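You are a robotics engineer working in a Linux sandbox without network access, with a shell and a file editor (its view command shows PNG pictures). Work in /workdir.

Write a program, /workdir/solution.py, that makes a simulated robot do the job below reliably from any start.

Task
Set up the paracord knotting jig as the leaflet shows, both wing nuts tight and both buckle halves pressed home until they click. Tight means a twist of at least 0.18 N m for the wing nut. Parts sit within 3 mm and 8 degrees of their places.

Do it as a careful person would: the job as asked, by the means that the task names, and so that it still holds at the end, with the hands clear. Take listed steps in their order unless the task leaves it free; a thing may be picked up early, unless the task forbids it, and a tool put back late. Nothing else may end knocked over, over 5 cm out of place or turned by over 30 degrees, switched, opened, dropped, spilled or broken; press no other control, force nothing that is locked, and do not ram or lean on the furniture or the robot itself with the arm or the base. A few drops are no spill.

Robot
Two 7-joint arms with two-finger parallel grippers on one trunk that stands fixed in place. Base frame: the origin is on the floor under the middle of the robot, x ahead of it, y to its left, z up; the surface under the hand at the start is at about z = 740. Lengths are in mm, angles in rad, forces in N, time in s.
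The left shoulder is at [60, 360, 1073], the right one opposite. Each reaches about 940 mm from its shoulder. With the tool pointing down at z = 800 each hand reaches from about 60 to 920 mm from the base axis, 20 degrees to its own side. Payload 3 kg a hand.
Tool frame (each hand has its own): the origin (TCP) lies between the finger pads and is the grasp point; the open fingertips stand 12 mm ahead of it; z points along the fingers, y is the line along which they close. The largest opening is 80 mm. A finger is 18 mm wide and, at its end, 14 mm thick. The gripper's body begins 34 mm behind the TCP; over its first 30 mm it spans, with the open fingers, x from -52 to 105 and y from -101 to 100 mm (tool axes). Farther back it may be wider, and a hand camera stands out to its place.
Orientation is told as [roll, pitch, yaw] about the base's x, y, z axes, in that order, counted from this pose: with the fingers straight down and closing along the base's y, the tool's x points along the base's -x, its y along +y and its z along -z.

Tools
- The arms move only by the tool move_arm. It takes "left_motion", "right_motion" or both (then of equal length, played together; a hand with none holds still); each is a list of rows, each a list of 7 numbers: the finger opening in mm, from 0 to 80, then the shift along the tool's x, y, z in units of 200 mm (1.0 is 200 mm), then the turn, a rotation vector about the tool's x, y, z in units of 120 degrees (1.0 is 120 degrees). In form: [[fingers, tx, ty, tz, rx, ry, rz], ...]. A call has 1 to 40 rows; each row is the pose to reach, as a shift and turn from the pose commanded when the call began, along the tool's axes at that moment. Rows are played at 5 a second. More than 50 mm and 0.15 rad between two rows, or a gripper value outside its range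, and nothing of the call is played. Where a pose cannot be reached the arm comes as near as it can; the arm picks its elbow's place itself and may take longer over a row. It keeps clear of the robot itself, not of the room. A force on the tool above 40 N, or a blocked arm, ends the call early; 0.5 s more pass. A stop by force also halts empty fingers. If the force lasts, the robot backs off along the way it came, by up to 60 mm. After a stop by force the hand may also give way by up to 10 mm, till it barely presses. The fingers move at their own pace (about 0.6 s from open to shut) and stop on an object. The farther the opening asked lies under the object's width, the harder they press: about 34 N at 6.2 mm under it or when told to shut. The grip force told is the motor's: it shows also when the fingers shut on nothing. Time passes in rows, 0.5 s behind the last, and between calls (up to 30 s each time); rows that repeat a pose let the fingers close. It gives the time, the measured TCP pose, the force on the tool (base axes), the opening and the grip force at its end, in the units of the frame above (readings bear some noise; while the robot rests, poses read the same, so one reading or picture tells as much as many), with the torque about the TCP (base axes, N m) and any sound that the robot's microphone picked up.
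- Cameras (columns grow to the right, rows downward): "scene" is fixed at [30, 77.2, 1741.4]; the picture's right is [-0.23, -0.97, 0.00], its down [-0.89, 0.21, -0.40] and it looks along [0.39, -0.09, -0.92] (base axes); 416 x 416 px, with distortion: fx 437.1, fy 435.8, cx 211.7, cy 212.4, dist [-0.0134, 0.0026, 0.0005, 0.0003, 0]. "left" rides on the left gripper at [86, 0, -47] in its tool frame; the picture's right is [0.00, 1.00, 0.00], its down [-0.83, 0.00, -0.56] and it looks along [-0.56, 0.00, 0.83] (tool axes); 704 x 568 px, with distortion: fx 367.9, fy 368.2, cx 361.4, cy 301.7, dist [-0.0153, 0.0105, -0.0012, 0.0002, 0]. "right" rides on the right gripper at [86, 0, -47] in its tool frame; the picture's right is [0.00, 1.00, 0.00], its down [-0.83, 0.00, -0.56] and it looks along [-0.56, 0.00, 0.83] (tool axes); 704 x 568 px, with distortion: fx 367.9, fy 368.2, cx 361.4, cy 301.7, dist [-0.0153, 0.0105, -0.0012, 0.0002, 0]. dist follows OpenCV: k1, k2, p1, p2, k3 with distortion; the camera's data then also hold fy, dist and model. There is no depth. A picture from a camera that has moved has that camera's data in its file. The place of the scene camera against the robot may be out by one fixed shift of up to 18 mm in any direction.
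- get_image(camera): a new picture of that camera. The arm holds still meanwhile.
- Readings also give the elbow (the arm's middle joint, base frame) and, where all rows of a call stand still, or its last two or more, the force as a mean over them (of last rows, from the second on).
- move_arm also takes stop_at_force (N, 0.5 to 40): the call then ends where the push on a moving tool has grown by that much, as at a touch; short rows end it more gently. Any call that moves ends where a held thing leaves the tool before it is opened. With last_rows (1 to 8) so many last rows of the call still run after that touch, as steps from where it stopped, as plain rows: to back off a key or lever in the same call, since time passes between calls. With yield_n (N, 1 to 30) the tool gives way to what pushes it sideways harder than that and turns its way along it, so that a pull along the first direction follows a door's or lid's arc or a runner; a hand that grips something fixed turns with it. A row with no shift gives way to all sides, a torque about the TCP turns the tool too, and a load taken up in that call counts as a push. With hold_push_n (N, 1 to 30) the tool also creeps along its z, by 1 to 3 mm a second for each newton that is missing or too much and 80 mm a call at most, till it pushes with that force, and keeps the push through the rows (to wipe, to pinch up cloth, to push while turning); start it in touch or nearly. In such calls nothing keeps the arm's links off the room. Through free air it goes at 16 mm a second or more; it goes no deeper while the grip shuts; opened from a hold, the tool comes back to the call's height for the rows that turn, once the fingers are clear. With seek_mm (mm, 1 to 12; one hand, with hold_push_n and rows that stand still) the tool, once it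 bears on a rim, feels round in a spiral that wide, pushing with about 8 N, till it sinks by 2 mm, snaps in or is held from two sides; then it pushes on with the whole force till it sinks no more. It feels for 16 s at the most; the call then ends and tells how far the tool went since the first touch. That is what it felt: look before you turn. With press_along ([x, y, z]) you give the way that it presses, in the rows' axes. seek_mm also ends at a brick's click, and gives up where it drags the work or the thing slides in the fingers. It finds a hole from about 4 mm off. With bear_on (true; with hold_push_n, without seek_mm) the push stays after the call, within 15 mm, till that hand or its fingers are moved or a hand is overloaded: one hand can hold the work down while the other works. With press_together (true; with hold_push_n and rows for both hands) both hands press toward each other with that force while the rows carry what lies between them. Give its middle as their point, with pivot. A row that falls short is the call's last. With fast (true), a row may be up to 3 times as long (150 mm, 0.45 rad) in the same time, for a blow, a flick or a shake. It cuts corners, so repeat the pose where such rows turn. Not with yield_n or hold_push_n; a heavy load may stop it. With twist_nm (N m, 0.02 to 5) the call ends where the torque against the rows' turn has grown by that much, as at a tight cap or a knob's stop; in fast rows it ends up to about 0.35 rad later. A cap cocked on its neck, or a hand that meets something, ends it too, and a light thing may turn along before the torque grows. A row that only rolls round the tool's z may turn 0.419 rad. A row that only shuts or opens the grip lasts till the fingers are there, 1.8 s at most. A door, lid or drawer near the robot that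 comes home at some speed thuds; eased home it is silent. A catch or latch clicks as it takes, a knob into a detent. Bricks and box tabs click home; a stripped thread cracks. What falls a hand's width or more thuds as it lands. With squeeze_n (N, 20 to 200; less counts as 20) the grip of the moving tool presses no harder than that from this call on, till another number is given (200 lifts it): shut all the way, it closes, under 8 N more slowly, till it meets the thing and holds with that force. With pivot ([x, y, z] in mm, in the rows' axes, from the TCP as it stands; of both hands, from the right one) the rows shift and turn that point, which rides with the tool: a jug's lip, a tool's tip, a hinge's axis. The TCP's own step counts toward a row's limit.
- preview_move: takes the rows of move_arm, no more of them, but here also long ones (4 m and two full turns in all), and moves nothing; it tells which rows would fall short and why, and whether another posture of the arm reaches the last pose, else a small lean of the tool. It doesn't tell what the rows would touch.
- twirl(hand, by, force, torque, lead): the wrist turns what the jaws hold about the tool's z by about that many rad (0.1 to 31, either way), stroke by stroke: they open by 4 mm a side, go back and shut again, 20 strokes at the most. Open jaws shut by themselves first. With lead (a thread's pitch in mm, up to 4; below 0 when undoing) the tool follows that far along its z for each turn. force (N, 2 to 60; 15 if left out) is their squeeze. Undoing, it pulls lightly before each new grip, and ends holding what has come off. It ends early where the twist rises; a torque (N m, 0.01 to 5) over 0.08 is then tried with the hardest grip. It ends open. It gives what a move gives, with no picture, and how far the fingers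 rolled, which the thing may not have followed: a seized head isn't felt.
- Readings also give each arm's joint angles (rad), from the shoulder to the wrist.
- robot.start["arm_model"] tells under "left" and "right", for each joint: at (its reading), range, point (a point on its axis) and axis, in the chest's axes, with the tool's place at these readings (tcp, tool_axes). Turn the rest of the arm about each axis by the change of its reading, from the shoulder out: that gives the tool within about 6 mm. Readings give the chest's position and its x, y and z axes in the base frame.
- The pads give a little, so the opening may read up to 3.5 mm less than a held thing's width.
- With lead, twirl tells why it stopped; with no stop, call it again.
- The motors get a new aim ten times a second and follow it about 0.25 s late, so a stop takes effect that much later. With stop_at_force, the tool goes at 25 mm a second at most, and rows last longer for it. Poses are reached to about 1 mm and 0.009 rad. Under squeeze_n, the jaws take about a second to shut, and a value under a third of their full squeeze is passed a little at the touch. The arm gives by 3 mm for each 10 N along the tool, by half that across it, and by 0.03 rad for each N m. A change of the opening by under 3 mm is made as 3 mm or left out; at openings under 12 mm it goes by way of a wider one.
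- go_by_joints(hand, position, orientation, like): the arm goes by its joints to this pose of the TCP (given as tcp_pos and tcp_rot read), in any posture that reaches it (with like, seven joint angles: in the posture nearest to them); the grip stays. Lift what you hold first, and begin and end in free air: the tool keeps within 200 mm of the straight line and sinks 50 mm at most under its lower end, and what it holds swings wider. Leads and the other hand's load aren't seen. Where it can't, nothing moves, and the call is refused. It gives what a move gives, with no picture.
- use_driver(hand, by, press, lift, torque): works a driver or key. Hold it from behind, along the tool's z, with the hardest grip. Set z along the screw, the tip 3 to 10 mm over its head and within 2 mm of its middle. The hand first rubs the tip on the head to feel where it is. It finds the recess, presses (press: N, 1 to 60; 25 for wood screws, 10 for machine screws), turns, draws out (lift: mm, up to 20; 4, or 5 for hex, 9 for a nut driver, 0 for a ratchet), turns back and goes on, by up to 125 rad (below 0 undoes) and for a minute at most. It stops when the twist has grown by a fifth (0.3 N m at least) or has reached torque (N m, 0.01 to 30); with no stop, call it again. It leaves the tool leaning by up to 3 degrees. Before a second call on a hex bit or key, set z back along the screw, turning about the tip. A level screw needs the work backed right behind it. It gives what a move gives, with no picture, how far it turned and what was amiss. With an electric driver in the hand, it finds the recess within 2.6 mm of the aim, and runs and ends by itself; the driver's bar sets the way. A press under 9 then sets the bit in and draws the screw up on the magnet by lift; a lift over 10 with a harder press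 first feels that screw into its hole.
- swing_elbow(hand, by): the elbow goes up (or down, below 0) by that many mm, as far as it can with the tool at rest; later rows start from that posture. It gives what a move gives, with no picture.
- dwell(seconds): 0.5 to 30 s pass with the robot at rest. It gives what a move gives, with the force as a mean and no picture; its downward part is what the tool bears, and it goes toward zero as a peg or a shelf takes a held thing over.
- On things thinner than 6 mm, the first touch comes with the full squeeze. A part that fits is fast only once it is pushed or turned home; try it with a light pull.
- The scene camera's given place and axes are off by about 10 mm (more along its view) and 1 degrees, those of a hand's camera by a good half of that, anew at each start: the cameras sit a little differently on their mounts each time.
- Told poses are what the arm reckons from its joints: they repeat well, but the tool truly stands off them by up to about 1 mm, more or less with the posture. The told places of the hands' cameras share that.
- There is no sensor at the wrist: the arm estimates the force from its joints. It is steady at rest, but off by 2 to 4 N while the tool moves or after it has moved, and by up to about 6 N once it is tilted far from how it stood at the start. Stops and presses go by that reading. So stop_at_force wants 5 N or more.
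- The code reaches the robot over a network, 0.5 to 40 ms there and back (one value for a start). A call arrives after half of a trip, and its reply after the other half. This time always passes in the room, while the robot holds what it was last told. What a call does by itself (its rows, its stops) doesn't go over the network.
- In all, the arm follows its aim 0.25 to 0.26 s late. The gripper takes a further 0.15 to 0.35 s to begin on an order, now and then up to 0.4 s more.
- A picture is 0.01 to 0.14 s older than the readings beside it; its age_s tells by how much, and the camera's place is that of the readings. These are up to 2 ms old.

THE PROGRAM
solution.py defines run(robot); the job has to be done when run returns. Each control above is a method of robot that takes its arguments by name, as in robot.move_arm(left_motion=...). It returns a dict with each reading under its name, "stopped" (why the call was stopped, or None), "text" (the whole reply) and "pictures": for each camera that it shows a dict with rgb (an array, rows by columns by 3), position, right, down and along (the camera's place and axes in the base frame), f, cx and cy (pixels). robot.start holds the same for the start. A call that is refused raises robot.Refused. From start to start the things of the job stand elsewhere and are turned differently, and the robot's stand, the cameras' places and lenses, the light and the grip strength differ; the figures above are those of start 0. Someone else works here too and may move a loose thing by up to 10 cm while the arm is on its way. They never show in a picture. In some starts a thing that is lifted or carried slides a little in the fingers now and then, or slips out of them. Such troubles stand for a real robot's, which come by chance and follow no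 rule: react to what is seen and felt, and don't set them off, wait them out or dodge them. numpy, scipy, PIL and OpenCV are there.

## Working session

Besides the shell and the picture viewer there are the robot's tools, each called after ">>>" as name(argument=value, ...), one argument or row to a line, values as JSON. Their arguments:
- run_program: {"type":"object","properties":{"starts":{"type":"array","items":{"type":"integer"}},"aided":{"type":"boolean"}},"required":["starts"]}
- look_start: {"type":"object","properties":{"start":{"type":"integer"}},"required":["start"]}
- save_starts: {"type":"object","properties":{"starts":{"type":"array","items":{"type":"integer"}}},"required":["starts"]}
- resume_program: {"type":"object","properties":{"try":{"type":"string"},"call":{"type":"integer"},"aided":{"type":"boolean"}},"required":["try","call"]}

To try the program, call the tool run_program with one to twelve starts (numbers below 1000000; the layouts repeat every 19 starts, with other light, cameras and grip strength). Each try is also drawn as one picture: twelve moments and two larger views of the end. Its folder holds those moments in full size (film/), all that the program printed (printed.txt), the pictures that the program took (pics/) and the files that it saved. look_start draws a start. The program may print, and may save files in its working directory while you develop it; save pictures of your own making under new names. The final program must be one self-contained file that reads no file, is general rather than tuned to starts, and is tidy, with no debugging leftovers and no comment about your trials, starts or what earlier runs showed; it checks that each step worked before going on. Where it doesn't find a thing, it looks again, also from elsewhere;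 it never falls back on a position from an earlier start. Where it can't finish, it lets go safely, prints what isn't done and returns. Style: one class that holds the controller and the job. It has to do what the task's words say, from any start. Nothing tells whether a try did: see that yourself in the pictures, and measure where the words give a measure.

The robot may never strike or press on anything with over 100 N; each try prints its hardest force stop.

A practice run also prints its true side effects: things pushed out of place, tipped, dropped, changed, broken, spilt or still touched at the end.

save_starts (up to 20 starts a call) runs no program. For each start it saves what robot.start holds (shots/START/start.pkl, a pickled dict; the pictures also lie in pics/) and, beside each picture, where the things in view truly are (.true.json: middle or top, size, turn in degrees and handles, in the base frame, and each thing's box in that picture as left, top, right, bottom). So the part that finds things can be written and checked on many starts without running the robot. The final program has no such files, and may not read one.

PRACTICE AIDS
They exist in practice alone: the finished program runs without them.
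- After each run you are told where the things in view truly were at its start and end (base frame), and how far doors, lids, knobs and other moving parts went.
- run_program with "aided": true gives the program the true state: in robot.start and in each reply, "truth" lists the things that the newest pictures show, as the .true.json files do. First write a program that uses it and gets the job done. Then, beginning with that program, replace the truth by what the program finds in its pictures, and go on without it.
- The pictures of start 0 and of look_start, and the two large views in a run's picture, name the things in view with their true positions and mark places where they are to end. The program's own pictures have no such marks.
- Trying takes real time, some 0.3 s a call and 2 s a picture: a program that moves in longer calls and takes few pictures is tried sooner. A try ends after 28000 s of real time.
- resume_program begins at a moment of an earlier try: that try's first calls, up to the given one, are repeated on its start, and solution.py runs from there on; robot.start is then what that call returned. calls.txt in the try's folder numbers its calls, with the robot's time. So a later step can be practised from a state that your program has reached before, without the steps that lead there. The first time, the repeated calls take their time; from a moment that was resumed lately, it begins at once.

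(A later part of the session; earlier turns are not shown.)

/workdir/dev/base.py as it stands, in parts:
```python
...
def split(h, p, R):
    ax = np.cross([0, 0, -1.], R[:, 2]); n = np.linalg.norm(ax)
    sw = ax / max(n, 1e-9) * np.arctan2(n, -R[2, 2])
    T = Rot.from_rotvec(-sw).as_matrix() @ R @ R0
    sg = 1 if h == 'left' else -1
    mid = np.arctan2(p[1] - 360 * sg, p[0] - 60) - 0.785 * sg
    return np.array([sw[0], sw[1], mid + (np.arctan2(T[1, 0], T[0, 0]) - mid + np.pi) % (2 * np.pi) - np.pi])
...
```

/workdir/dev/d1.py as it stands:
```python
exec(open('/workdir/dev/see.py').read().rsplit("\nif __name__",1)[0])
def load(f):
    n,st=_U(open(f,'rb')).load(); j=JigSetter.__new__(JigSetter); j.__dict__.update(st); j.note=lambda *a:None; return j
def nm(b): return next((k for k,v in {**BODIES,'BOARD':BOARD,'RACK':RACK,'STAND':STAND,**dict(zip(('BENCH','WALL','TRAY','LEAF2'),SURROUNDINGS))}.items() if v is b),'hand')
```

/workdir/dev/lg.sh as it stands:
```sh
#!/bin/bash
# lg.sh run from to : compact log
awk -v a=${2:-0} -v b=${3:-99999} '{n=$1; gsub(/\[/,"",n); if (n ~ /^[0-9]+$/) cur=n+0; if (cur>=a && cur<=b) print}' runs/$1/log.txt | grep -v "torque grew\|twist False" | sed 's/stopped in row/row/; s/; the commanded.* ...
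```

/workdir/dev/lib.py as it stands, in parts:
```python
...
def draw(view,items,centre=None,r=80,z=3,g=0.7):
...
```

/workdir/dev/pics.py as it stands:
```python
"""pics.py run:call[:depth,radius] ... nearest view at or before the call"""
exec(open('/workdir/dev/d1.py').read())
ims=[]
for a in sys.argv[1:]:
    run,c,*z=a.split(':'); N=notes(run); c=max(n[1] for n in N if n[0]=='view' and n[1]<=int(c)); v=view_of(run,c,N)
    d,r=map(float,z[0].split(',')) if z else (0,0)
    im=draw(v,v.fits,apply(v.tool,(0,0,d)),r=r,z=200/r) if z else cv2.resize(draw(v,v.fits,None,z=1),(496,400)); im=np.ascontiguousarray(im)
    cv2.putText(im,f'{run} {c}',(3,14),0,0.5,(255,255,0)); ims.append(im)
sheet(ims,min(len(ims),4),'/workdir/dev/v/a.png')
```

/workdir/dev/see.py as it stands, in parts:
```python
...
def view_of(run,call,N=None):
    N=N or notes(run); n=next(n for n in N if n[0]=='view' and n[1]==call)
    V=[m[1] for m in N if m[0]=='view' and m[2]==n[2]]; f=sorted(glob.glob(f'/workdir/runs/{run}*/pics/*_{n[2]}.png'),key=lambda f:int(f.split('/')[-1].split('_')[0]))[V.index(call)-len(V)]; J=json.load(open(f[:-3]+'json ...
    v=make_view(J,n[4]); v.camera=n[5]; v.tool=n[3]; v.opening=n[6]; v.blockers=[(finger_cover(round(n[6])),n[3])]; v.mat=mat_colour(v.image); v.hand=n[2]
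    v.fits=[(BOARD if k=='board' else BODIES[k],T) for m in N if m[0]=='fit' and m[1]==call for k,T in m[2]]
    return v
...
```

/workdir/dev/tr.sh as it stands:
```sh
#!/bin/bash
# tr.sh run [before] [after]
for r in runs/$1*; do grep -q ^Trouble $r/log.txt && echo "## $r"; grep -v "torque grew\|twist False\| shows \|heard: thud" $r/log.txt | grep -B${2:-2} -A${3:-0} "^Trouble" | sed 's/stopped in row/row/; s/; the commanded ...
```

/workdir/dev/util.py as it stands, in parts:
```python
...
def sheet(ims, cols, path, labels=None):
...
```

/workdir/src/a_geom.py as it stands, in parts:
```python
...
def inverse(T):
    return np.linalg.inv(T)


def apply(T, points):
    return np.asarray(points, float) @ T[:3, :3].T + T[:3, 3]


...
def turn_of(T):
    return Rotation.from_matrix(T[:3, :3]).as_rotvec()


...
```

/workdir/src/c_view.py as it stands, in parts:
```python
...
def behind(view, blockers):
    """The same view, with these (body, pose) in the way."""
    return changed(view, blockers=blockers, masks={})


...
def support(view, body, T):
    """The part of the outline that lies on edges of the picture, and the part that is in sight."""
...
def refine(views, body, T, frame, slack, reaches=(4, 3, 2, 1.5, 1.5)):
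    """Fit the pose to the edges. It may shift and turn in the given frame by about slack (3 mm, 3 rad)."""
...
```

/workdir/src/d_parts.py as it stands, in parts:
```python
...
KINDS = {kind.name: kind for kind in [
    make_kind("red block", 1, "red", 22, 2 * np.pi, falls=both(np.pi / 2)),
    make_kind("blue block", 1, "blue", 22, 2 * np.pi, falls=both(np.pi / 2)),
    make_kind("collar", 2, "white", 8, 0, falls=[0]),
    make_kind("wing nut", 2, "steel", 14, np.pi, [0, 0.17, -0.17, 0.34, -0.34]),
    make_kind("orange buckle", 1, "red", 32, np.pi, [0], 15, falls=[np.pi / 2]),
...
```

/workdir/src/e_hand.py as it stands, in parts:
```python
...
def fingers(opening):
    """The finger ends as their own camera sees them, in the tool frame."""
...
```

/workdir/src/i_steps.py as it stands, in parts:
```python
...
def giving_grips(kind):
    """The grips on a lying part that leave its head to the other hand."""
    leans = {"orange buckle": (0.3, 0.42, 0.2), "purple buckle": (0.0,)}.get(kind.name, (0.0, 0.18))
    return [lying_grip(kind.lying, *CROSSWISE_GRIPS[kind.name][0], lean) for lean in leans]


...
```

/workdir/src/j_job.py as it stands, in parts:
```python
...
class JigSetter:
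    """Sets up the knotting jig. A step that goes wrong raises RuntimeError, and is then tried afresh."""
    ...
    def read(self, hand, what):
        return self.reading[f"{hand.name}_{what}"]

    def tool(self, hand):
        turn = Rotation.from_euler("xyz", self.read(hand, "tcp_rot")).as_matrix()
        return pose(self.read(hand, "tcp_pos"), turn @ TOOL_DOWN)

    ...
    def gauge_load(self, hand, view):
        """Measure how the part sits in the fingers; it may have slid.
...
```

>>> run_program(
  starts=[98,99,100,101,102,103,105,107,109,111,112,113],
)

```text
start 98: the program ran to its end; ended at 1834 s after 836 calls; force stops 0; side effects: none; picture: runs/050_start98/film.png
truly, at the start (base frame, mm): jig board middle [610.0, -75.0, 772.0], turned -90.0 degrees; red end block middle [499.0, 47.0, 763.0], turned -69.0 degrees; nylon collar middle [611.0, 292.0, 744.0], turned 169.0 degrees; blue end block middle [404.0, -254.0, 764.0], turned 51.0 degrees; nylon collar middle [378.0, -127.0, 744.0], turned 177.0 degrees; rod block middle [392.0, -34.0, 758.0], turned -68.0 degrees; knotting rod middle [615.0, 232.0, 792.0], turned -86.0 degrees; cord peg middle [467.0, 297.0, 760.0], turned 14.0 degrees; knotting rod middle [619.0, 184.0, 792.0], turned -86.0 degrees; cord peg middle [376.0, 130.0, 760.0], turned -26.0 degrees; knotting rod middle [565.0, 228.0, 792.0], turned -86.0 degrees; cord peg middle [391.0, 295.0, 760.0], turned 113.0 degrees; knotting rod middle [569.0, 180.0, 792.0], turned -86.0 degrees; cord peg middle [464.0, 128.0, 760.0], turned -133.0 degrees; core ball middle [507.0, -218.0, 754.0], turned 131.0 degrees; rod spacer middle [503.0, -96.0, 745.0], turned 112.0 degrees
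truly, at the end (base frame, mm): jig board middle [610.0, -76.0, 772.0], turned -90.0 degrees; red end block middle [587.0, 72.0, 783.0], turned -89.0 degrees; nylon collar middle [589.0, -149.0, 790.0], turned -86.0 degrees; blue end block middle [588.0, -121.0, 784.0], turned 90.0 degrees; nylon collar middle [586.0, 99.0, 790.0], turned 132.0 degrees; rod block middle [611.0, -225.0, 764.0], turned 0.0 degrees; knotting rod middle [597.0, -239.0, 809.0], turned -84.0 degrees; cord peg middle [647.0, -25.0, 766.0], turned 14.0 degrees; knotting rod middle [626.0, -239.0, 809.0], turned -84.0 degrees; cord peg middle [648.0, -80.0, 766.0], turned -55.0 degrees; knotting rod middle [597.0, -211.0, 809.0], turned -100.0 degrees; cord peg middle [647.0, 29.0, 766.0], turned 113.0 degrees; knotting rod middle [626.0, -210.0, 809.0], turned -127.0 degrees; cord peg middle [647.0, 85.0, 766.0], turned -133.0 degrees; core ball middle [611.0, -225.0, 795.0], turned -153.0 degrees; rod spacer middle [612.0, -225.0, 849.0], turned 91.0 degrees
836 calls 1833.6 s, fitted 20

start 99: the program ran to its end; ended at 1765 s after 809 calls; force stops 0; side effects: none; picture: runs/050_start99/film.png
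truly, at the start (base frame, mm): jig board middle [560.0, -25.0, 772.0], turned -90.0 degrees; red end block middle [355.0, 134.0, 763.0], turned 124.0 degrees; nylon collar middle [432.0, 185.0, 744.0], turned -138.0 degrees; blue end block middle [367.0, -153.0, 764.0], turned -141.0 degrees; nylon collar middle [463.0, -1.0, 744.0], turned -158.0 degrees; rod block middle [374.0, -37.0, 758.0], turned 41.0 degrees; knotting rod middle [560.0, 299.0, 792.0], turned -90.0 degrees; cord peg middle [423.0, 100.0, 760.0], turned -120.0 degrees; knotting rod middle [560.0, 251.0, 792.0], turned -90.0 degrees; cord peg middle [607.0, 366.0, 760.0], turned -134.0 degrees; knotting rod middle [510.0, 299.0, 792.0], turned -90.0 degrees; cord peg middle [432.0, 139.0, 760.0], turned -82.0 degrees; knotting rod middle [510.0, 251.0, 792.0], turned -90.0 degrees; cord peg middle [687.0, 336.0, 760.0], turned -160.0 degrees; core ball middle [635.0, -356.0, 754.0], turned -77.0 degrees; rod spacer middle [462.0, -67.0, 745.0], turned 176.0 degrees
truly, at the end (base frame, mm): jig board middle [561.0, -26.0, 772.0], turned -90.0 degrees; red end block middle [540.0, 121.0, 783.0], turned -90.0 degrees; nylon collar middle [540.0, 149.0, 790.0], turned -108.0 degrees; blue end block middle [539.0, -71.0, 784.0], turned 90.0 degrees; nylon collar middle [539.0, -99.0, 790.0], turned 99.0 degrees; rod block middle [560.0, -176.0, 764.0], turned 90.0 degrees; knotting rod middle [575.0, -191.0, 809.0], turned -179.0 degrees; cord peg middle [600.0, 79.0, 766.0], turned 15.0 degrees; knotting rod middle [574.0, -162.0, 809.0], turned -71.0 degrees; cord peg middle [600.0, 24.0, 766.0], turned -165.0 degrees; knotting rod middle [546.0, -191.0, 809.0], turned 164.0 degrees; cord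 peg middle [600.0, 134.0, 766.0], turned -82.0 degrees; knotting rod middle [545.0, -162.0, 809.0], turned -45.0 degrees; cord peg middle [599.0, -31.0, 766.0], turned -116.0 degrees; core ball middle [560.0, -176.0, 795.0], turned -92.0 degrees; rod spacer middle [560.0, -176.0, 849.0], turned 180.0 degrees
809 calls 1764.5 s, fitted 20

start 100: the program ran to its end; ended at 1784 s after 829 calls; force stops 0; side effects: none; picture: runs/050_start100/film.png
truly, at the start (base frame, mm): jig board middle [510.0, 25.0, 772.0], turned -90.0 degrees; red end block middle [298.0, 174.0, 763.0], turned -97.0 degrees; nylon collar middle [358.0, -90.0, 744.0], turned 37.0 degrees; blue end block middle [304.0, -151.0, 764.0], turned -13.0 degrees; nylon collar middle [296.0, -28.0, 744.0], turned 40.0 degrees; rod block middle [395.0, 68.0, 758.0], turned 35.0 degrees; knotting rod middle [510.0, 349.0, 792.0], turned -90.0 degrees; cord peg middle [406.0, 172.0, 760.0], turned 137.0 degrees; knotting rod middle [510.0, 301.0, 792.0], turned -90.0 degrees; cord peg middle [693.0, 357.0, 760.0], turned -148.0 degrees; knotting rod middle [460.0, 349.0, 792.0], turned -90.0 degrees; cord peg middle [293.0, 308.0, 760.0], turned 112.0 degrees; knotting rod middle [460.0, 301.0, 792.0], turned -90.0 degrees; cord peg middle [350.0, 202.0, 760.0], turned -28.0 degrees; core ball middle [453.0, -359.0, 754.0], turned 58.0 degrees; rod spacer middle [307.0, 67.0, 745.0], turned 25.0 degrees
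truly, at the end (base frame, mm): jig board middle [509.0, 24.0, 772.0], turned -91.0 degrees; red end block middle [489.0, 171.0, 783.0], turned -91.0 degrees; nylon collar middle [487.0, -49.0, 790.0], turned 6.0 degrees; blue end block middle [487.0, -20.0, 784.0], turned 90.0 degrees; nylon collar middle [490.0, 199.0, 790.0], turned 84.0 degrees; rod block middle [508.0, -126.0, 764.0], turned 90.0 degrees; knotting rod middle [522.0, -141.0, 809.0], turned -180.0 degrees; cord peg middle [547.0, 19.0, 766.0], turned 122.0 degrees; knotting rod middle [522.0, -112.0, 809.0], turned -59.0 degrees; cord peg middle [549.0, 184.0, 766.0], turned -104.0 degrees; knotting rod middle [493.0, -140.0, 809.0], turned 135.0 degrees; cord peg middle [548.0, 128.0, 766.0], turned 111.0 degrees; knotting rod middle [493.0, -112.0, 809.0], turned -45.0 degrees; cord peg middle [548.0, 73.0, 766.0], turned -30.0 degrees; core ball middle [508.0, -126.0, 795.0], turned 58.0 degrees; rod spacer middle [507.0, -125.0, 849.0], turned 0.0 degrees
829 calls 1783.6 s, fitted 20

start 101: the program ran to its end; ended at 1748 s after 847 calls; force stops 0; side effects: none; picture: runs/050_start101/film.png
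truly, at the start (base frame, mm): jig board middle [710.0, 25.0, 772.0], turned -90.0 degrees; red end block middle [521.0, 215.0, 763.0], turned 176.0 degrees; nylon collar middle [844.0, 294.0, 744.0], turned 140.0 degrees; blue end block middle [565.0, -151.0, 764.0], turned -124.0 degrees; nylon collar middle [479.0, 4.0, 744.0], turned 88.0 degrees; rod block middle [542.0, -16.0, 758.0], turned -101.0 degrees; knotting rod middle [710.0, 349.0, 792.0], turned -90.0 degrees; cord peg middle [579.0, 50.0, 760.0], turned -61.0 degrees; knotting rod middle [710.0, 301.0, 792.0], turned -90.0 degrees; cord peg middle [535.0, 421.0, 760.0], turned -18.0 degrees; knotting rod middle [660.0, 349.0, 792.0], turned -90.0 degrees; cord peg middle [487.0, 126.0, 760.0], turned -140.0 degrees; knotting rod middle [660.0, 301.0, 792.0], turned -90.0 degrees; cord peg middle [579.0, 415.0, 760.0], turned -171.0 degrees; core ball middle [498.0, -235.0, 754.0], turned -138.0 degrees; rod spacer middle [591.0, 120.0, 745.0], turned -45.0 degrees
truly, at the end (base frame, mm): jig board middle [709.0, 22.0, 772.0], turned -89.0 degrees; red end block middle [686.0, 168.0, 783.0], turned -89.0 degrees; nylon collar middle [689.0, -51.0, 790.0], turned -160.0 degrees; blue end block middle [689.0, -24.0, 784.0], turned 91.0 degrees; nylon collar middle [685.0, 196.0, 790.0], turned 75.0 degrees; rod block middle [712.0, -128.0, 764.0], turned -89.0 degrees; knotting rod middle [727.0, -143.0, 809.0], turned -74.0 degrees; cord peg middle [747.0, 17.0, 766.0], turned -59.0 degrees; knotting rod middle [698.0, -114.0, 809.0], turned -89.0 degrees; cord peg middle [746.0, 127.0, 766.0], turned -16.0 degrees; knotting rod middle [727.0, -114.0, 809.0], turned -75.0 degrees; cord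 peg middle [747.0, 73.0, 766.0], turned -140.0 degrees; knotting rod middle [698.0, -143.0, 809.0], turned -134.0 degrees; cord peg middle [745.0, 183.0, 766.0], turned -96.0 degrees; core ball middle [712.0, -128.0, 795.0], turned -63.0 degrees; rod spacer middle [713.0, -128.0, 849.0], turned -89.0 degrees
Trouble: the rod sits too badly in the fingers
847 calls 1748.1 s, fitted 20

start 102: the program ran to its end; ended at 1739 s after 799 calls; force stops 0; side effects: none; picture: runs/050_start102/film.png
truly, at the start (base frame, mm): jig board middle [510.0, 25.0, 772.0], turned -90.0 degrees; red end block middle [276.0, 108.0, 763.0], turned -89.0 degrees; nylon collar middle [298.0, 248.0, 744.0], turned 65.0 degrees; blue end block middle [282.0, -154.0, 764.0], turned 87.0 degrees; nylon collar middle [422.0, -358.0, 744.0], turned 22.0 degrees; rod block middle [363.0, 161.0, 758.0], turned 10.0 degrees; knotting rod middle [510.0, 349.0, 792.0], turned -90.0 degrees; cord peg middle [379.0, 232.0, 760.0], turned 153.0 degrees; knotting rod middle [510.0, 301.0, 792.0], turned -90.0 degrees; cord peg middle [303.0, 379.0, 760.0], turned 41.0 degrees; knotting rod middle [460.0, 349.0, 792.0], turned -90.0 degrees; cord peg middle [422.0, 226.0, 760.0], turned 36.0 degrees; knotting rod middle [460.0, 301.0, 792.0], turned -90.0 degrees; cord peg middle [645.0, 362.0, 760.0], turned 53.0 degrees; core ball middle [390.0, -130.0, 754.0], turned 86.0 degrees; rod spacer middle [310.0, -10.0, 745.0], turned 7.0 degrees
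truly, at the end (base frame, mm): jig board middle [508.0, 26.0, 772.0], turned -90.0 degrees; red end block middle [487.0, 174.0, 783.0], turned -91.0 degrees; nylon collar middle [486.0, -46.0, 790.0], turned 34.0 degrees; blue end block middle [486.0, -18.0, 784.0], turned 90.0 degrees; nylon collar middle [488.0, 202.0, 790.0], turned -7.0 degrees; rod block middle [507.0, -124.0, 764.0], turned -90.0 degrees; knotting rod middle [493.0, -110.0, 809.0], turned -180.0 degrees; cord peg middle [546.0, 76.0, 766.0], turned 151.0 degrees; knotting rod middle [493.0, -139.0, 809.0], turned -60.0 degrees; cord peg middle [547.0, 186.0, 766.0], turned 40.0 degrees; knotting rod middle [522.0, -110.0, 809.0], turned 135.0 degrees; cord peg middle [547.0, 131.0, 766.0], turned -145.0 degrees; knotting rod middle [522.0, -139.0, 809.0], turned -45.0 degrees; cord peg middle [546.0, 21.0, 766.0], turned 56.0 degrees; core ball middle [507.0, -124.0, 795.0], turned 146.0 degrees; rod spacer middle [507.0, -125.0, 849.0], turned 0.0 degrees
799 calls 1738.7 s, fitted 20

start 103: the simulator could not run this start; take another

start 105: the program did not end by itself; ended at 63 s after 60 calls; force stops 0; side effects: none; picture: runs/050_start105/film.png
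truly, at the start (base frame, mm): jig board middle [610.0, 25.0, 772.0], turned -90.0 degrees; red end block middle [446.0, 240.0, 763.0], turned -95.0 degrees; nylon collar middle [412.0, 4.0, 744.0], turned -63.0 degrees; blue end block middle [420.0, -118.0, 764.0], turned -91.0 degrees; nylon collar middle [445.0, -201.0, 744.0], turned 127.0 degrees; rod block middle [462.0, 70.0, 758.0], turned 2.0 degrees; knotting rod middle [617.0, 382.0, 792.0], turned -96.0 degrees; cord peg middle [503.0, 138.0, 760.0], turned 49.0 degrees; knotting rod middle [612.0, 335.0, 792.0], turned -96.0 degrees; cord peg middle [438.0, 148.0, 760.0], turned 25.0 degrees; knotting rod middle [567.0, 387.0, 792.0], turned -96.0 degrees; cord peg middle [503.0, 277.0, 760.0], turned 75.0 degrees; knotting rod middle [563.0, 339.0, 792.0], turned -96.0 degrees; cord peg middle [631.0, 271.0, 760.0], turned -67.0 degrees; core ball middle [599.0, -388.0, 754.0], turned -65.0 degrees; rod spacer middle [496.0, -3.0, 745.0], turned -83.0 degrees
truly, at the end (base frame, mm): jig board middle [610.0, 25.0, 772.0], turned -90.0 degrees; red end block middle [446.0, 240.0, 763.0], turned -95.0 degrees; nylon collar middle [412.0, 4.0, 744.0], turned -63.0 degrees; blue end block middle [420.0, -118.0, 764.0], turned -91.0 degrees; nylon collar middle [445.0, -201.0, 744.0], turned 127.0 degrees; rod block middle [462.0, 70.0, 758.0], turned 2.0 degrees; knotting rod middle [617.0, 382.0, 792.0], turned -96.0 degrees; cord peg middle [503.0, 138.0, 760.0], turned 49.0 degrees; knotting rod middle [612.0, 335.0, 792.0], turned -96.0 degrees; cord peg middle [438.0, 148.0, 760.0], turned 25.0 degrees; knotting rod middle [567.0, 387.0, 792.0], turned -96.0 degrees; cord peg middle [503.0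, 277.0, 760.0], turned 75.0 degrees; knotting rod middle [563.0, 339.0, 792.0], turned -96.0 degrees; cord peg middle [631.0, 271.0, 760.0], turned -67.0 degrees; core ball middle [599.0, -388.0, 754.0], turned -65.0 degrees; rod spacer middle [496.0, -3.0, 745.0], turned -83.0 degrees

start 107: the program ran to its end; ended at 1792 s after 829 calls; force stops 0; side effects: none; picture: runs/050_start107/film.png
truly, at the start (base frame, mm): jig board middle [610.0, -75.0, 772.0], turned -90.0 degrees; red end block middle [465.0, 111.0, 763.0], turned 103.0 degrees; nylon collar middle [693.0, 199.0, 744.0], turned -153.0 degrees; blue end block middle [424.0, -171.0, 764.0], turned -103.0 degrees; nylon collar middle [398.0, -281.0, 744.0], turned 111.0 degrees; rod block middle [490.0, -17.0, 758.0], turned 170.0 degrees; knotting rod middle [622.0, 273.0, 792.0], turned -93.0 degrees; cord peg middle [389.0, 39.0, 760.0], turned -99.0 degrees; knotting rod middle [619.0, 225.0, 792.0], turned -93.0 degrees; cord peg middle [460.0, 335.0, 760.0], turned 158.0 degrees; knotting rod middle [572.0, 276.0, 792.0], turned -93.0 degrees; cord peg middle [522.0, 278.0, 765.0], turned -127.0 degrees; knotting rod middle [569.0, 228.0, 792.0], turned -93.0 degrees; cord peg middle [405.0, 184.0, 760.0], turned 60.0 degrees; core ball middle [498.0, -288.0, 754.0], turned -177.0 degrees; rod spacer middle [401.0, -56.0, 745.0], turned 121.0 degrees
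truly, at the end (base frame, mm): jig board middle [610.0, -76.0, 772.0], turned -89.0 degrees; red end block middle [585.0, 70.0, 783.0], turned -89.0 degrees; nylon collar middle [589.0, -149.0, 790.0], turned -123.0 degrees; blue end block middle [589.0, -121.0, 784.0], turned 91.0 degrees; nylon collar middle [585.0, 98.0, 790.0], turned 128.0 degrees; rod block middle [613.0, -226.0, 764.0], turned -89.0 degrees; knotting rod middle [598.0, -212.0, 809.0], turned -111.0 degrees; cord peg middle [648.0, -81.0, 766.0], turned -113.0 degrees; knotting rod middle [628.0, -240.0, 809.0], turned -63.0 degrees; cord peg middle [645.0, 84.0, 766.0], turned -111.0 degrees; knotting rod middle [599.0, -240.0, 809.0], turned -93.0 degrees; cord peg middle [647.0, -26.0, 766.0], turned -126.0 degrees; knotting rod middle [627.0, -211.0, 809.0], turned -141.0 degrees; cord peg middle [646.0, 29.0, 766.0], turned 61.0 degrees; core ball middle [613.0, -226.0, 795.0], turned -176.0 degrees; rod spacer middle [613.0, -226.0, 849.0], turned 91.0 degrees
829 calls 1792.5 s, fitted 20

start 109: the simulator could not run this start; take another

start 111: the program ran to its end; ended at 2352 s after 1163 calls; force stops 0; side effects: none; picture: runs/050_start111/film.png
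truly, at the start (base frame, mm): jig board middle [710.0, 25.0, 772.0], turned -90.0 degrees; red end block middle [511.0, 131.0, 763.0], turned 119.0 degrees; nylon collar middle [595.0, -63.0, 744.0], turned -174.0 degrees; blue end block middle [519.0, -91.0, 764.0], turned 104.0 degrees; nylon collar middle [485.0, -223.0, 744.0], turned -72.0 degrees; rod block middle [597.0, 186.0, 758.0], turned -83.0 degrees; knotting rod middle [704.0, 323.0, 792.0], turned -91.0 degrees; cord peg middle [522.0, 30.0, 760.0], turned -81.0 degrees; knotting rod middle [703.0, 275.0, 792.0], turned -91.0 degrees; cord peg middle [824.0, 280.0, 760.0], turned -93.0 degrees; knotting rod middle [654.0, 324.0, 792.0], turned -91.0 degrees; cord peg middle [665.0, 385.0, 760.0], turned 55.0 degrees; knotting rod middle [653.0, 276.0, 792.0], turned -91.0 degrees; cord peg middle [510.0, 383.0, 760.0], turned -59.0 degrees; core ball middle [615.0, -249.0, 774.0], turned 96.0 degrees; rod spacer middle [578.0, 22.0, 745.0], turned -103.0 degrees
truly, at the end (base frame, mm): jig board middle [711.0, 23.0, 772.0], turned -90.0 degrees; red end block middle [688.0, 171.0, 783.0], turned -90.0 degrees; nylon collar middle [689.0, 198.0, 790.0], turned 126.0 degrees; blue end block middle [689.0, -21.0, 784.0], turned 90.0 degrees; nylon collar middle [689.0, -50.0, 790.0], turned -85.0 degrees; rod block middle [711.0, -127.0, 764.0], turned 0.0 degrees; knotting rod middle [725.0, -141.0, 809.0], turned -31.0 degrees; cord peg middle [749.0, 183.0, 766.0], turned -79.0 degrees; knotting rod middle [697.0, -113.0, 809.0], turned -106.0 degrees; cord peg middle [749.0, 128.0, 766.0], turned 174.0 degrees; knotting rod middle [726.0, -113.0, 809.0], turned -76.0 degrees; cord peg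 middle [749.0, 18.0, 766.0], turned 145.0 degrees; knotting rod middle [697.0, -142.0, 809.0], turned -146.0 degrees; cord peg middle [749.0, 73.0, 766.0], turned -14.0 degrees; core ball middle [711.0, -127.0, 795.0], turned 170.0 degrees; rod spacer middle [711.0, -127.0, 849.0], turned -90.0 degrees
Trouble: the left hand did not get there: stopped in row 4 (left hand): the held thing left the tool; the commanded pose is now th
Trouble: the rod does not go into its place
Trouble: the left hand did not get there: stopped in row 5 (left hand): the force on the tool changed by as much as was asked (han
Trouble: the left hand did not get there: stopped in row 5 (left hand): the force on the tool changed by as much as was asked (han
1163 calls 2351.6 s, fitted 20

start 112: the program ran to its end; ended at 1783 s after 824 calls; force stops 0; side effects: none; picture: runs/050_start112/film.png
truly, at the start (base frame, mm): jig board middle [510.0, 25.0, 772.0], turned -90.0 degrees; red end block middle [383.0, 174.0, 763.0], turned 15.0 degrees; nylon collar middle [306.0, 291.0, 744.0], turned 49.0 degrees; blue end block middle [311.0, -212.0, 764.0], turned 74.0 degrees; nylon collar middle [425.0, 87.0, 744.0], turned -20.0 degrees; rod block middle [364.0, 57.0, 758.0], turned -92.0 degrees; knotting rod middle [536.0, 324.0, 792.0], turned -97.0 degrees; cord peg middle [608.0, 344.0, 760.0], turned 58.0 degrees; knotting rod middle [530.0, 277.0, 792.0], turned -97.0 degrees; cord peg middle [333.0, 404.0, 760.0], turned -11.0 degrees; knotting rod middle [487.0, 330.0, 792.0], turned -97.0 degrees; cord peg middle [286.0, 364.0, 760.0], turned -138.0 degrees; knotting rod middle [481.0, 283.0, 792.0], turned -97.0 degrees; cord peg middle [484.0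, 399.0, 760.0], turned 14.0 degrees; core ball middle [393.0, -9.0, 754.0], turned -179.0 degrees; rod spacer middle [322.0, -58.0, 745.0], turned -4.0 degrees
truly, at the end (base frame, mm): jig board middle [509.0, 25.0, 772.0], turned -90.0 degrees; red end block middle [486.0, 172.0, 783.0], turned -90.0 degrees; nylon collar middle [487.0, -48.0, 790.0], turned -86.0 degrees; blue end block middle [487.0, -19.0, 784.0], turned 90.0 degrees; nylon collar middle [486.0, 200.0, 790.0], turned 26.0 degrees; rod block middle [509.0, -125.0, 764.0], turned -179.0 degrees; knotting rod middle [494.0, -111.0, 809.0], turned 173.0 degrees; cord peg middle [547.0, 20.0, 766.0], turned 74.0 degrees; knotting rod middle [495.0, -139.0, 809.0], turned -66.0 degrees; cord peg middle [546.0, 130.0, 766.0], turned -11.0 degrees; knotting rod middle [523.0, -111.0, 809.0], turned 128.0 degrees; cord peg middle [546.0, 185.0, 766.0], turned -139.0 degrees; knotting rod middle [524.0, -140.0, 809.0], turned -51.0 degrees; cord peg middle [547.0, 76.0, 766.0], turned 81.0 degrees; core ball middle [509.0, -125.0, 795.0], turned -117.0 degrees; rod spacer middle [510.0, -125.0, 849.0], turned 1.0 degrees
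824 calls 1782.8 s, fitted 20

start 113: the program ran to its end; ended at 1796 s after 847 calls; force stops 0; side effects: none; picture: runs/050_start113/film.png
truly, at the start (base frame, mm): jig board middle [510.0, 25.0, 772.0], turned -90.0 degrees; red end block middle [378.0, 197.0, 763.0], turned 15.0 degrees; nylon collar middle [353.0, 137.0, 744.0], turned -21.0 degrees; blue end block middle [314.0, -108.0, 764.0], turned -76.0 degrees; nylon collar middle [293.0, -234.0, 744.0], turned 124.0 degrees; rod block middle [394.0, 65.0, 758.0], turned -174.0 degrees; knotting rod middle [510.0, 349.0, 792.0], turned -90.0 degrees; cord peg middle [368.0, 407.0, 760.0], turned -157.0 degrees; knotting rod middle [510.0, 301.0, 792.0], turned -90.0 degrees; cord peg middle [285.0, 143.0, 760.0], turned 1.0 degrees; knotting rod middle [460.0, 349.0, 792.0], turned -90.0 degrees; cord peg middle [301.0, 392.0, 760.0], turned 27.0 degrees; knotting rod middle [460.0, 301.0, 792.0], turned -90.0 degrees; cord peg middle [571.0, 289.0, 747.0], turned 88.0 degrees; core ball middle [360.0, -203.0, 754.0], turned -20.0 degrees; rod spacer middle [304.0, 60.0, 745.0], turned -165.0 degrees
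truly, at the end (base frame, mm): jig board middle [509.0, 26.0, 772.0], turned -91.0 degrees; red end block middle [489.0, 173.0, 783.0], turned -91.0 degrees; nylon collar middle [489.0, 201.0, 790.0], turned -37.0 degrees; blue end block middle [486.0, -19.0, 784.0], turned 89.0 degrees; nylon collar middle [486.0, -47.0, 790.0], turned 124.0 degrees; rod block middle [507.0, -125.0, 764.0], turned 89.0 degrees; knotting rod middle [492.0, -110.0, 809.0], turned -180.0 degrees; cord peg middle [547.0, 76.0, 766.0], turned -67.0 degrees; knotting rod middle [492.0, -139.0, 809.0], turned -61.0 degrees; cord peg middle [547.0, 20.0, 766.0], turned -30.0 degrees; knotting rod middle [521.0, -111.0, 809.0], turned 135.0 degrees; cord peg middle [548.0, 130.0, 766.0], turned 27.0 degrees; knotting rod middle [521.0, -140.0, 809.0], turned -46.0 degrees; cord peg middle [549.0, 186.0, 766.0], turned -57.0 degrees; core ball middle [507.0, -125.0, 795.0], turned -50.0 degrees; rod spacer middle [507.0, -124.0, 849.0], turned 89.0 degrees
847 calls 1796.0 s, fitted 20
```

```bash
cd /workdir; ls runs/050_start105 runs/050_start103 runs/050_start109 2>&1 | head -30; cat runs/050_start105/printed.txt runs/050_start105/log.txt | tail; tail -3 runs/050_start105/calls.txt; free -m; cat /sys/fs/cgroup/memory.max /sys/fs/cgroup/memory.peak /sys/fs/cgroup/memory.events 2>&1; df -h /workdir /tmp | cat; du -sh runs
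```

```text
runs/050_start103:
log.txt
pics
printed.txt
solution.py

runs/050_start105:
calls.txt
film
film.png
log.txt
pics
printed.txt
solution.py

runs/050_start109:
log.txt
pics
printed.txt
solution.py
   6    6.4 found 0.77 0.65 [697.45 -29.14 740.  ]
58 62.2 s move_arm
59 63.2 s move_arm
60 63.2 s get_image
               total        used        free      shared  buff/cache   available
Mem:            3984         322        3711          13         149        3661
Swap:              0           0           0
cat: /sys/fs/cgroup/memory.max: No such file or directory
cat: /sys/fs/cgroup/memory.peak: No such file or directory
cat: /sys/fs/cgroup/memory.events: No such file or directory
Filesystem      Size  Used Avail Use% Mounted on
/dev/vda        252G  7.3G   74G   9% /
/dev/vda        252G  7.3G   74G   9% /
5.7G	runs
```

```bash
cd /workdir && dev/tr.sh 050 4 0; grep -c . runs/050*/log.txt | tr '\n' ' '; grep -h "preview" runs/050*/log.txt | cut -c1-200
```

```text
## runs/050_start101
 561 1143.7 lower -0.54 [0.21 -0.14 0.5 ]
 565 1147.6 == 12 rod
 565 1147.6 plan rod [709. 301. 745.] left cost 2.43 lean 0.00 yaw -0.00
 579 1173.9 load 0.78 [-0.24 0.06 0.8 ] [-0.1 -0.3 -0. ] 0.5
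Trouble: the rod sits too badly in the fingers
## runs/050_start111
 60 60.0 stock [710. 26.] 2 red81 blu72 rod76 spa79 bal68 col75 col69 ora69 pur62 peg71 peg68 peg64 peg60 fid81 rod72 rod69 rod64 
 60 60.0 == 0 red block
 60 60.0 plan red block [511. 131. 740.] left cost 2.88 lean 0.00 yaw -1.07
 [74 move_arm] row 4 (left hand): the held thing left the tool
Trouble: row 4 (left hand): the held thing left the tool
 [709 move_arm] the left tool went since the first touch: [-1.4, 0.0, -1.1]
 709 1487.7 feel 13.54 [-4.83 -0.63 -12.69]
 [710 move_arm] the left tool went since the first touch: [-1.6, -1.5, -1.1]
 710 1504.8 feel 12.44 [-5.1 -2.57 -11.46]
Trouble: the rod does not go into its place
 917 1890.3 plan peg [520. 19. 747.] right cost 1.47 lean 0.00 yaw 0.06
 936 1930.8 plan peg [561. -7. 747.] right cost 5.48 lean 0.00 yaw 1.57
 940 1937.2 confirm 0.65 [5.3 -0.2] True
 951 1953.5 load 0.57 [2.28 -0.12 -0.18] [0. -20.7 0. ] -2.2
Trouble: row 5 (left hand): FORCE (hand on the other arm)
1005 2040.3 stock [710. 24.] 2 peg66 fid83 MISSING []
1005 2040.3 == 18 peg
1005 2040.3 plan peg [561. -30. 747.] right cost 5.83 lean 0.00 yaw 1.58
1018 2077.9 load 0.59 [0.88 -0.25 1.95] [0. -23.1 0. ] 1.0
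Trouble: row 5 (left hand): FORCE (hand on the other arm)
runs/050_start100/log.txt:161 runs/050_start101/log.txt:158 runs/050_start102/log.txt:150 runs/050_start103/log.txt:1 runs/050_start105/log.txt:1 runs/050_start107/log.txt:155 runs/050_start109/log.txt:1 runs/050_start111/log.txt:201 runs/050_start112/log.txt:152 runs/050_start113/log.txt:148 runs/050_start98/log.txt:155 runs/050_start99/log.txt:159 
```

```bash
cd /workdir && export OMP_NUM_THREADS=1 OPENBLAS_NUM_THREADS=1; dmesg 2>/dev/null | grep -i "killed process\|out of memory" | tail -5 | cut -c1-200; dev/lg.sh 050_start111 640 1110 140 | grep -v " place "; python dev/pics.py 050_start111:951:5,40 050_start111:1018:5,40 047_start85:1037:5,40 047_start85:1110:5,40
```

```text
 655 1303.4 load 0.73 [-0.69 0.06 0.98] [-0.1 -0.3 0. ] 1.0
 655 1303.4 base 0.74 [0.64 -0.06 -0.63] [0. 0. 0.1]
 659 1314.2 mouth False 15.05
 660 1316.2 lower 0.35 [-0.06 0.09 -0.35]
 664 1320.3 shows 0.63 0.79 [-0.1 0.3 -0.1] [-0.1 -0.1 0. ]
 664 1320.3 == 11 rod
 664 1320.3 plan rod [704. 323. 745.] left cost 6.40 lean 0.35 yaw -1.83
 678 1357.1 load 0.59 [4.83 0.01 14.26] [0. 0. -0.] 0.4
 678 1357.1 base 0.69 [0.54 -0.4 -0.37] [0. 0. 0.1]
 682 1366.1 mouth True 20.21
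 682 1366.1 lower 20.21 [-7.76 0.36 -18.68]
 683 1368.7 feel 19.91 [-7.59 0.9 -18.42]
 [684 move_arm] the left went: [-0.7, 2.7, -3.7]
 684 1385.6 feel 15.81 [-3.59 1.02 -15.52]
 [685 move_arm] the left went: [-0.5, 0.5, -3.8]
 685 1402.6 feel 12.41 [-1.69 0.81 -12.6 ]
 690 1406.2 load 0.59 [-5.16 0.06 -4.94] [0.3 -2.4 -0.1] 3.2
 690 1406.2 base 0.69 [0.63 -0.93 -0.31] [0. 0. 0.]
 694 1414.7 mouth True 19.58
 694 1414.7 lower 19.58 [-6.18 0.58 -18.58]
 695 1417.3 feel 19.48 [-6.21 0.46 -18.47]
 [696 move_arm] the left went: [0.8, 2.1, -3.1]
 696 1434.3 feel 16.28 [-3.29 1.72 -16.03]
 [697 move_arm] the left went: [-0.5, -0.1, -2.8]
 697 1451.3 feel 13.58 [-2.56 1.26 -13.43]
 702 1455.3 load 0.54 [-1.14 0.04 -0.12] [0.2 -0.2 -0.1] 0.9
 702 1455.3 base 0.67 [0.6 -0.95 -0.43] [0. 0. -0.]
 706 1466.8 mouth False 15.34
 707 1468.3 lower 14.54 [-4.96 0.66 -13.68]
 708 1470.8 feel 14.44 [-5.16 0.81 -13.51]
 [709 move_arm] the left went: [-1.4, 0.0, -1.1]
 709 1487.7 feel 13.54 [-4.83 -0.63 -12.69]
 [710 move_arm] the left went: [-1.6, -1.5, -1.1]
 710 1504.8 feel 12.44 [-5.1 -2.57 -11.46]
Trouble: the rod does not go into its place
 757 1582.1 stock [710. 24.] 2 spa71 peg73 peg72 peg66 peg65 fid85 rod70 rod68 rod55 MISSING []
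 757 1582.1 == 11 rod
 757 1582.1 plan rod [540. -88. 740.] right cost 0.84 lean 0.00 yaw -0.00
 770 1629.6 load 0.73 [-0.22 -0.14 0.35] [0.1 -0.2 -0. ] 0.4
 772 1634.8 mouth False 14.83
 773 1636.7 lower 0.13 [-0.03 -0.19 -0.13]
 777 1640.8 shows 0.71 0.8 [-0.1 -0.4 -0.1] [0.2 0. -0. ]
 777 1640.8 == 12 rod
 777 1640.8 plan rod [703. 274. 745.] left cost 2.30 lean 0.00 yaw 0.00
 793 1670.2 load 0.84 [-0.57 0.04 0.37] [0. -0.3 -0. ] 0.7
 797 1678.6 mouth False 14.1
 798 1680.5 lower -0.1 [-0.07 -0.43 0.1 ]
 802 1684.5 shows 0.82 0.79 [0.6 0. 0.1] [-0.1 -0.2 -0. ]
 802 1684.5 == 13 rod
 802 1684.5 plan rod [653. 276. 745.] left cost 7.41 lean 0.18 yaw -0.00
 816 1710.8 load 0.78 [-0.3 0.05 0.68] [0.1 -0.2 -0. ] 0.6
 820 1718.7 mouth False 15.03
 821 1720.7 lower 0.13 [-0.77 -0.06 0.01]
 825 1724.9 shows 0.7 0.78 [0. 0.4 -0.1] [-0.1 -0.2 -0. ]
 825 1724.9 == 14 spacer
 825 1724.9 plan spacer [581. 23. 740.] right cost 2.92 lean 0.00 yaw -0.17
 841 1756.1 load 0.85 [-0.29 -0.08 -0.08] [0.1 -0. 0.1] 0.2
 841 1756.1 base 0.71 [0.71 -0.53 -0.27] [0. 0. 0.]
 843 1761.8 mouth False 6.36
 844 1763.2 lower -0.34 [-0.51 0.63 0.34]
 848 1767.2 shows 0.83 0.93 [0. 1.2 -0.4] [-0.2 -0.1 0. ]
 848 1767.2 == 15 peg
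 848 1767.2 plan peg [665. 385. 740.] left cost 4.28 lean 0.00 yaw -1.57
 864 1797.8 load 0.67 [-0.53 0.05 0.42] [-0.1 -0.3 -0. ] 0.7
 866 1803.6 mouth False 9.1
 867 1805.4 lower 0.6 [0.08 0.01 -0.6 ]
 871 1809.1 shows 0.54 0.89 [0.1 0.3 -0.4] [0.2 -0.2 -0. ]
 871 1809.1 == 16 peg
 871 1809.1 plan peg [510. 383. 740.] left cost 3.13 lean 0.00 yaw -0.79
 886 1837.0 load 0.66 [-0.3 -0.02 0.55] [0.1 -0.3 -0. ] 0.6
 889 1843.6 mouth False 9.08
 890 1845.4 lower 0.58 [-0.16 -0.44 -0.58]
 894 1849.2 shows 0.59 0.89 [0.3 0.2 -0.2] [0.1 -0.2 0. ]
 894 1849.2 == 17 peg
 894 1849.2 plan peg [824. 280. 740.] left cost 6.90 lean -0.18 yaw 1.57
 909 1877.6 load 0.66 [-0.02 0.01 0.22] [0. -0. 0.] 0.2
 912 1884.6 mouth False 8.78
 913 1886.4 lower 0.48 [-0.36 0.17 -0.55]
 917 1890.3 shows 0.61 0.91 [-0.1 0. 0.2] [0.1 -0.1 0. ]
 917 1890.3 == 18 peg
 917 1890.3 plan peg [520. 19. 747.] right cost 1.47 lean 0.00 yaw 0.06
 936 1930.8 plan peg [561. -7. 747.] right cost 5.48 lean 0.00 yaw 1.57
 940 1937.2 confirm 0.65 [5.3 -0.2] True
 951 1953.5 load 0.57 [2.28 -0.12 -0.18] [0. -20.7 0. ] -2.2
Trouble: the left hand did not get there: row 5 (left hand): FORCE (hand on the other arm)
1005 2040.3 stock [710. 24.] 2 peg66 fid83 MISSING []
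1005 2040.3 == 18 peg
1005 2040.3 plan peg [561. -30. 747.] right cost 5.83 lean 0.00 yaw 1.58
1018 2077.9 load 0.59 [0.88 -0.25 1.95] [0. -23.1 0. ] 1.0
Trouble: the left hand did not get there: row 5 (left hand): FORCE (hand on the other arm)
1074 2166.0 stock [710. 24.] 2 peg67 fid82 MISSING []
1074 2166.0 == 18 peg
1074 2166.0 plan peg [560. -28. 747.] right cost 5.46 lean 0.00 yaw 1.57
1087 2203.6 load 0.52 [-0.75 0.08 -0.11] [-0. 0.1 0. ] 0.6
1101 2233.4 load 0.69 [-0.36 0.1 0.39] [-0.2 -0.3 0. ] 0.5
1103 2239.3 mouth False 8.83
1104 2241.0 lower 0.43 [-0.05 -0.31 -0.43]
1108 2244.8 shows 0.64 0.89 [0.2 0.2 0.1] [0. 0.2 -0. ]
1108 2244.8 == 19 fid
1108 2244.8 plan fid [699. -270. 745.] right cost 2.41 lean 0.00 yaw 0.79
```

View /workdir/dev/v/a.png

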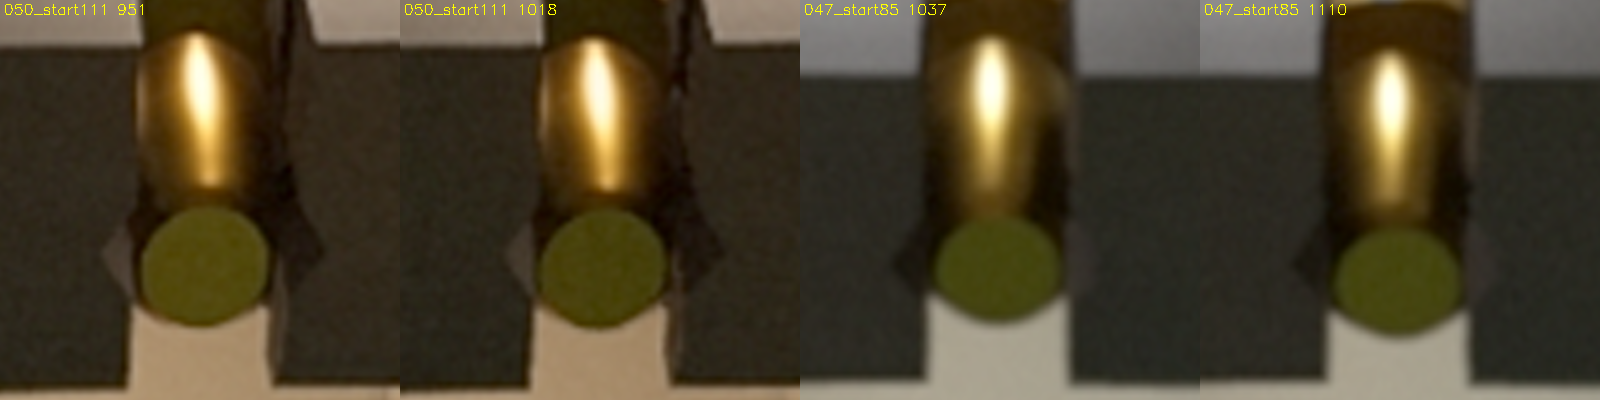

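```bash
cd /workdir && export OMP_NUM_THREADS=1 OPENBLAS_NUM_THREADS=1; cat > dev/t37.py <<'E'
exec(open('/workdir/dev/d1.py').read())
k=KINDS['peg']; g=giving_grips(k)[0]; ims=[]; j=JigSetter.__new__(JigSetter); out=[]
j.note=lambda tag,*a: out.append(a)
for a in sys.argv[1:]:
    run,c=a.split(':'); v=view_of(run,int(c))
    h=Record(held=Record(kind=k,way=k.lying,pose=inverse(g.pose),width=7.7,grip=g)); near=behind(v,[(fingers(v.opening),v.tool)])
    T0=refine([near],k.body,v.tool@h.held.pose,v.tool,[1,.4,1,.004,.008,.004],(5,4,3,2,1.5))
    j.gauge_load(h,v); print(a,np.round(support(near,k.body,T0),2),round(out[-1][0],2),np.degrees(turn_of(out[-1][1])).round(1))
    for T in (T0,v.tool@h.held.pose): ims.append(draw(v,[(k.body,T)],apply(v.tool,(-10,0,0)),r=90,z=200/90))
sheet(ims,4,'/workdir/dev/v/a.png')
E
python dev/t37.py 050_start111:951 050_start111:1087 047_start85:1037 047_start85:1110; grep -h -B3 "load.*\[.*\] \[.* -\?[0-9]*[3-9]\.[0-9] .*\]$" /dev/null; for r in runs/03[2-7]* runs/041* runs/047* runs/049* runs/050*; do awk -v r=$r '/ plan /{p=$4" "$5} / load /{ l=$0; gsub(/[\[\]]/," ",l); split(l,a," "); if (a[9]>5 || a[9]<-5) print substr(r,6),p,a[1],a[4],"shift",a[5],a[7],"turn",a[9]}' $r/log.txt; done
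```

```text
050_start111:951 [0.57 0.24] 0.57 [0. 0. 0.]
050_start111:1087 [0.53 0.25] 0.54 [  0.  -21.2   0. ]
047_start85:1037 [0.43 0.42] 0.43 [ 0.  17.3  0. ]
047_start85:1110 [0.44 0.39] 0.44 [-0.  -0.1 -0. ]
032_start7 peg [303. 645 0.36 shift -3.56 12.57 turn -23.5
033_start10 fid [ 735 0.55 shift -3.53 2.65 turn -8.5
033_start15 rod block 445 0.61 shift -1.75 -1.32 turn 13.7
033_start15 rod block 455 0.61 shift -1.08 0.37 turn -13.7
035_start30 rod block 579 0.6 shift -1.68 -1.37 turn 16.2
036_start36 rod [477. 1131 0.66 shift -3.21 2.04 turn -6.7
041_start70 collar [635. 130 0.57 shift -4.66 1.29 turn -22.9
047_start85 peg [348. 1037 0.44 shift -6.8 3.8 turn 17.5
047_start85 peg [348. 1162 0.4 shift -9.21 5.79 turn 17.6
047_start91 purple buckle 569 0.42 shift -11.88 -3.14 turn 22.5
050_start111 peg [561. 951 0.57 shift 2.28 -0.18 turn -20.7
050_start111 peg [561. 1018 0.59 shift 0.88 1.95 turn -23.1
```

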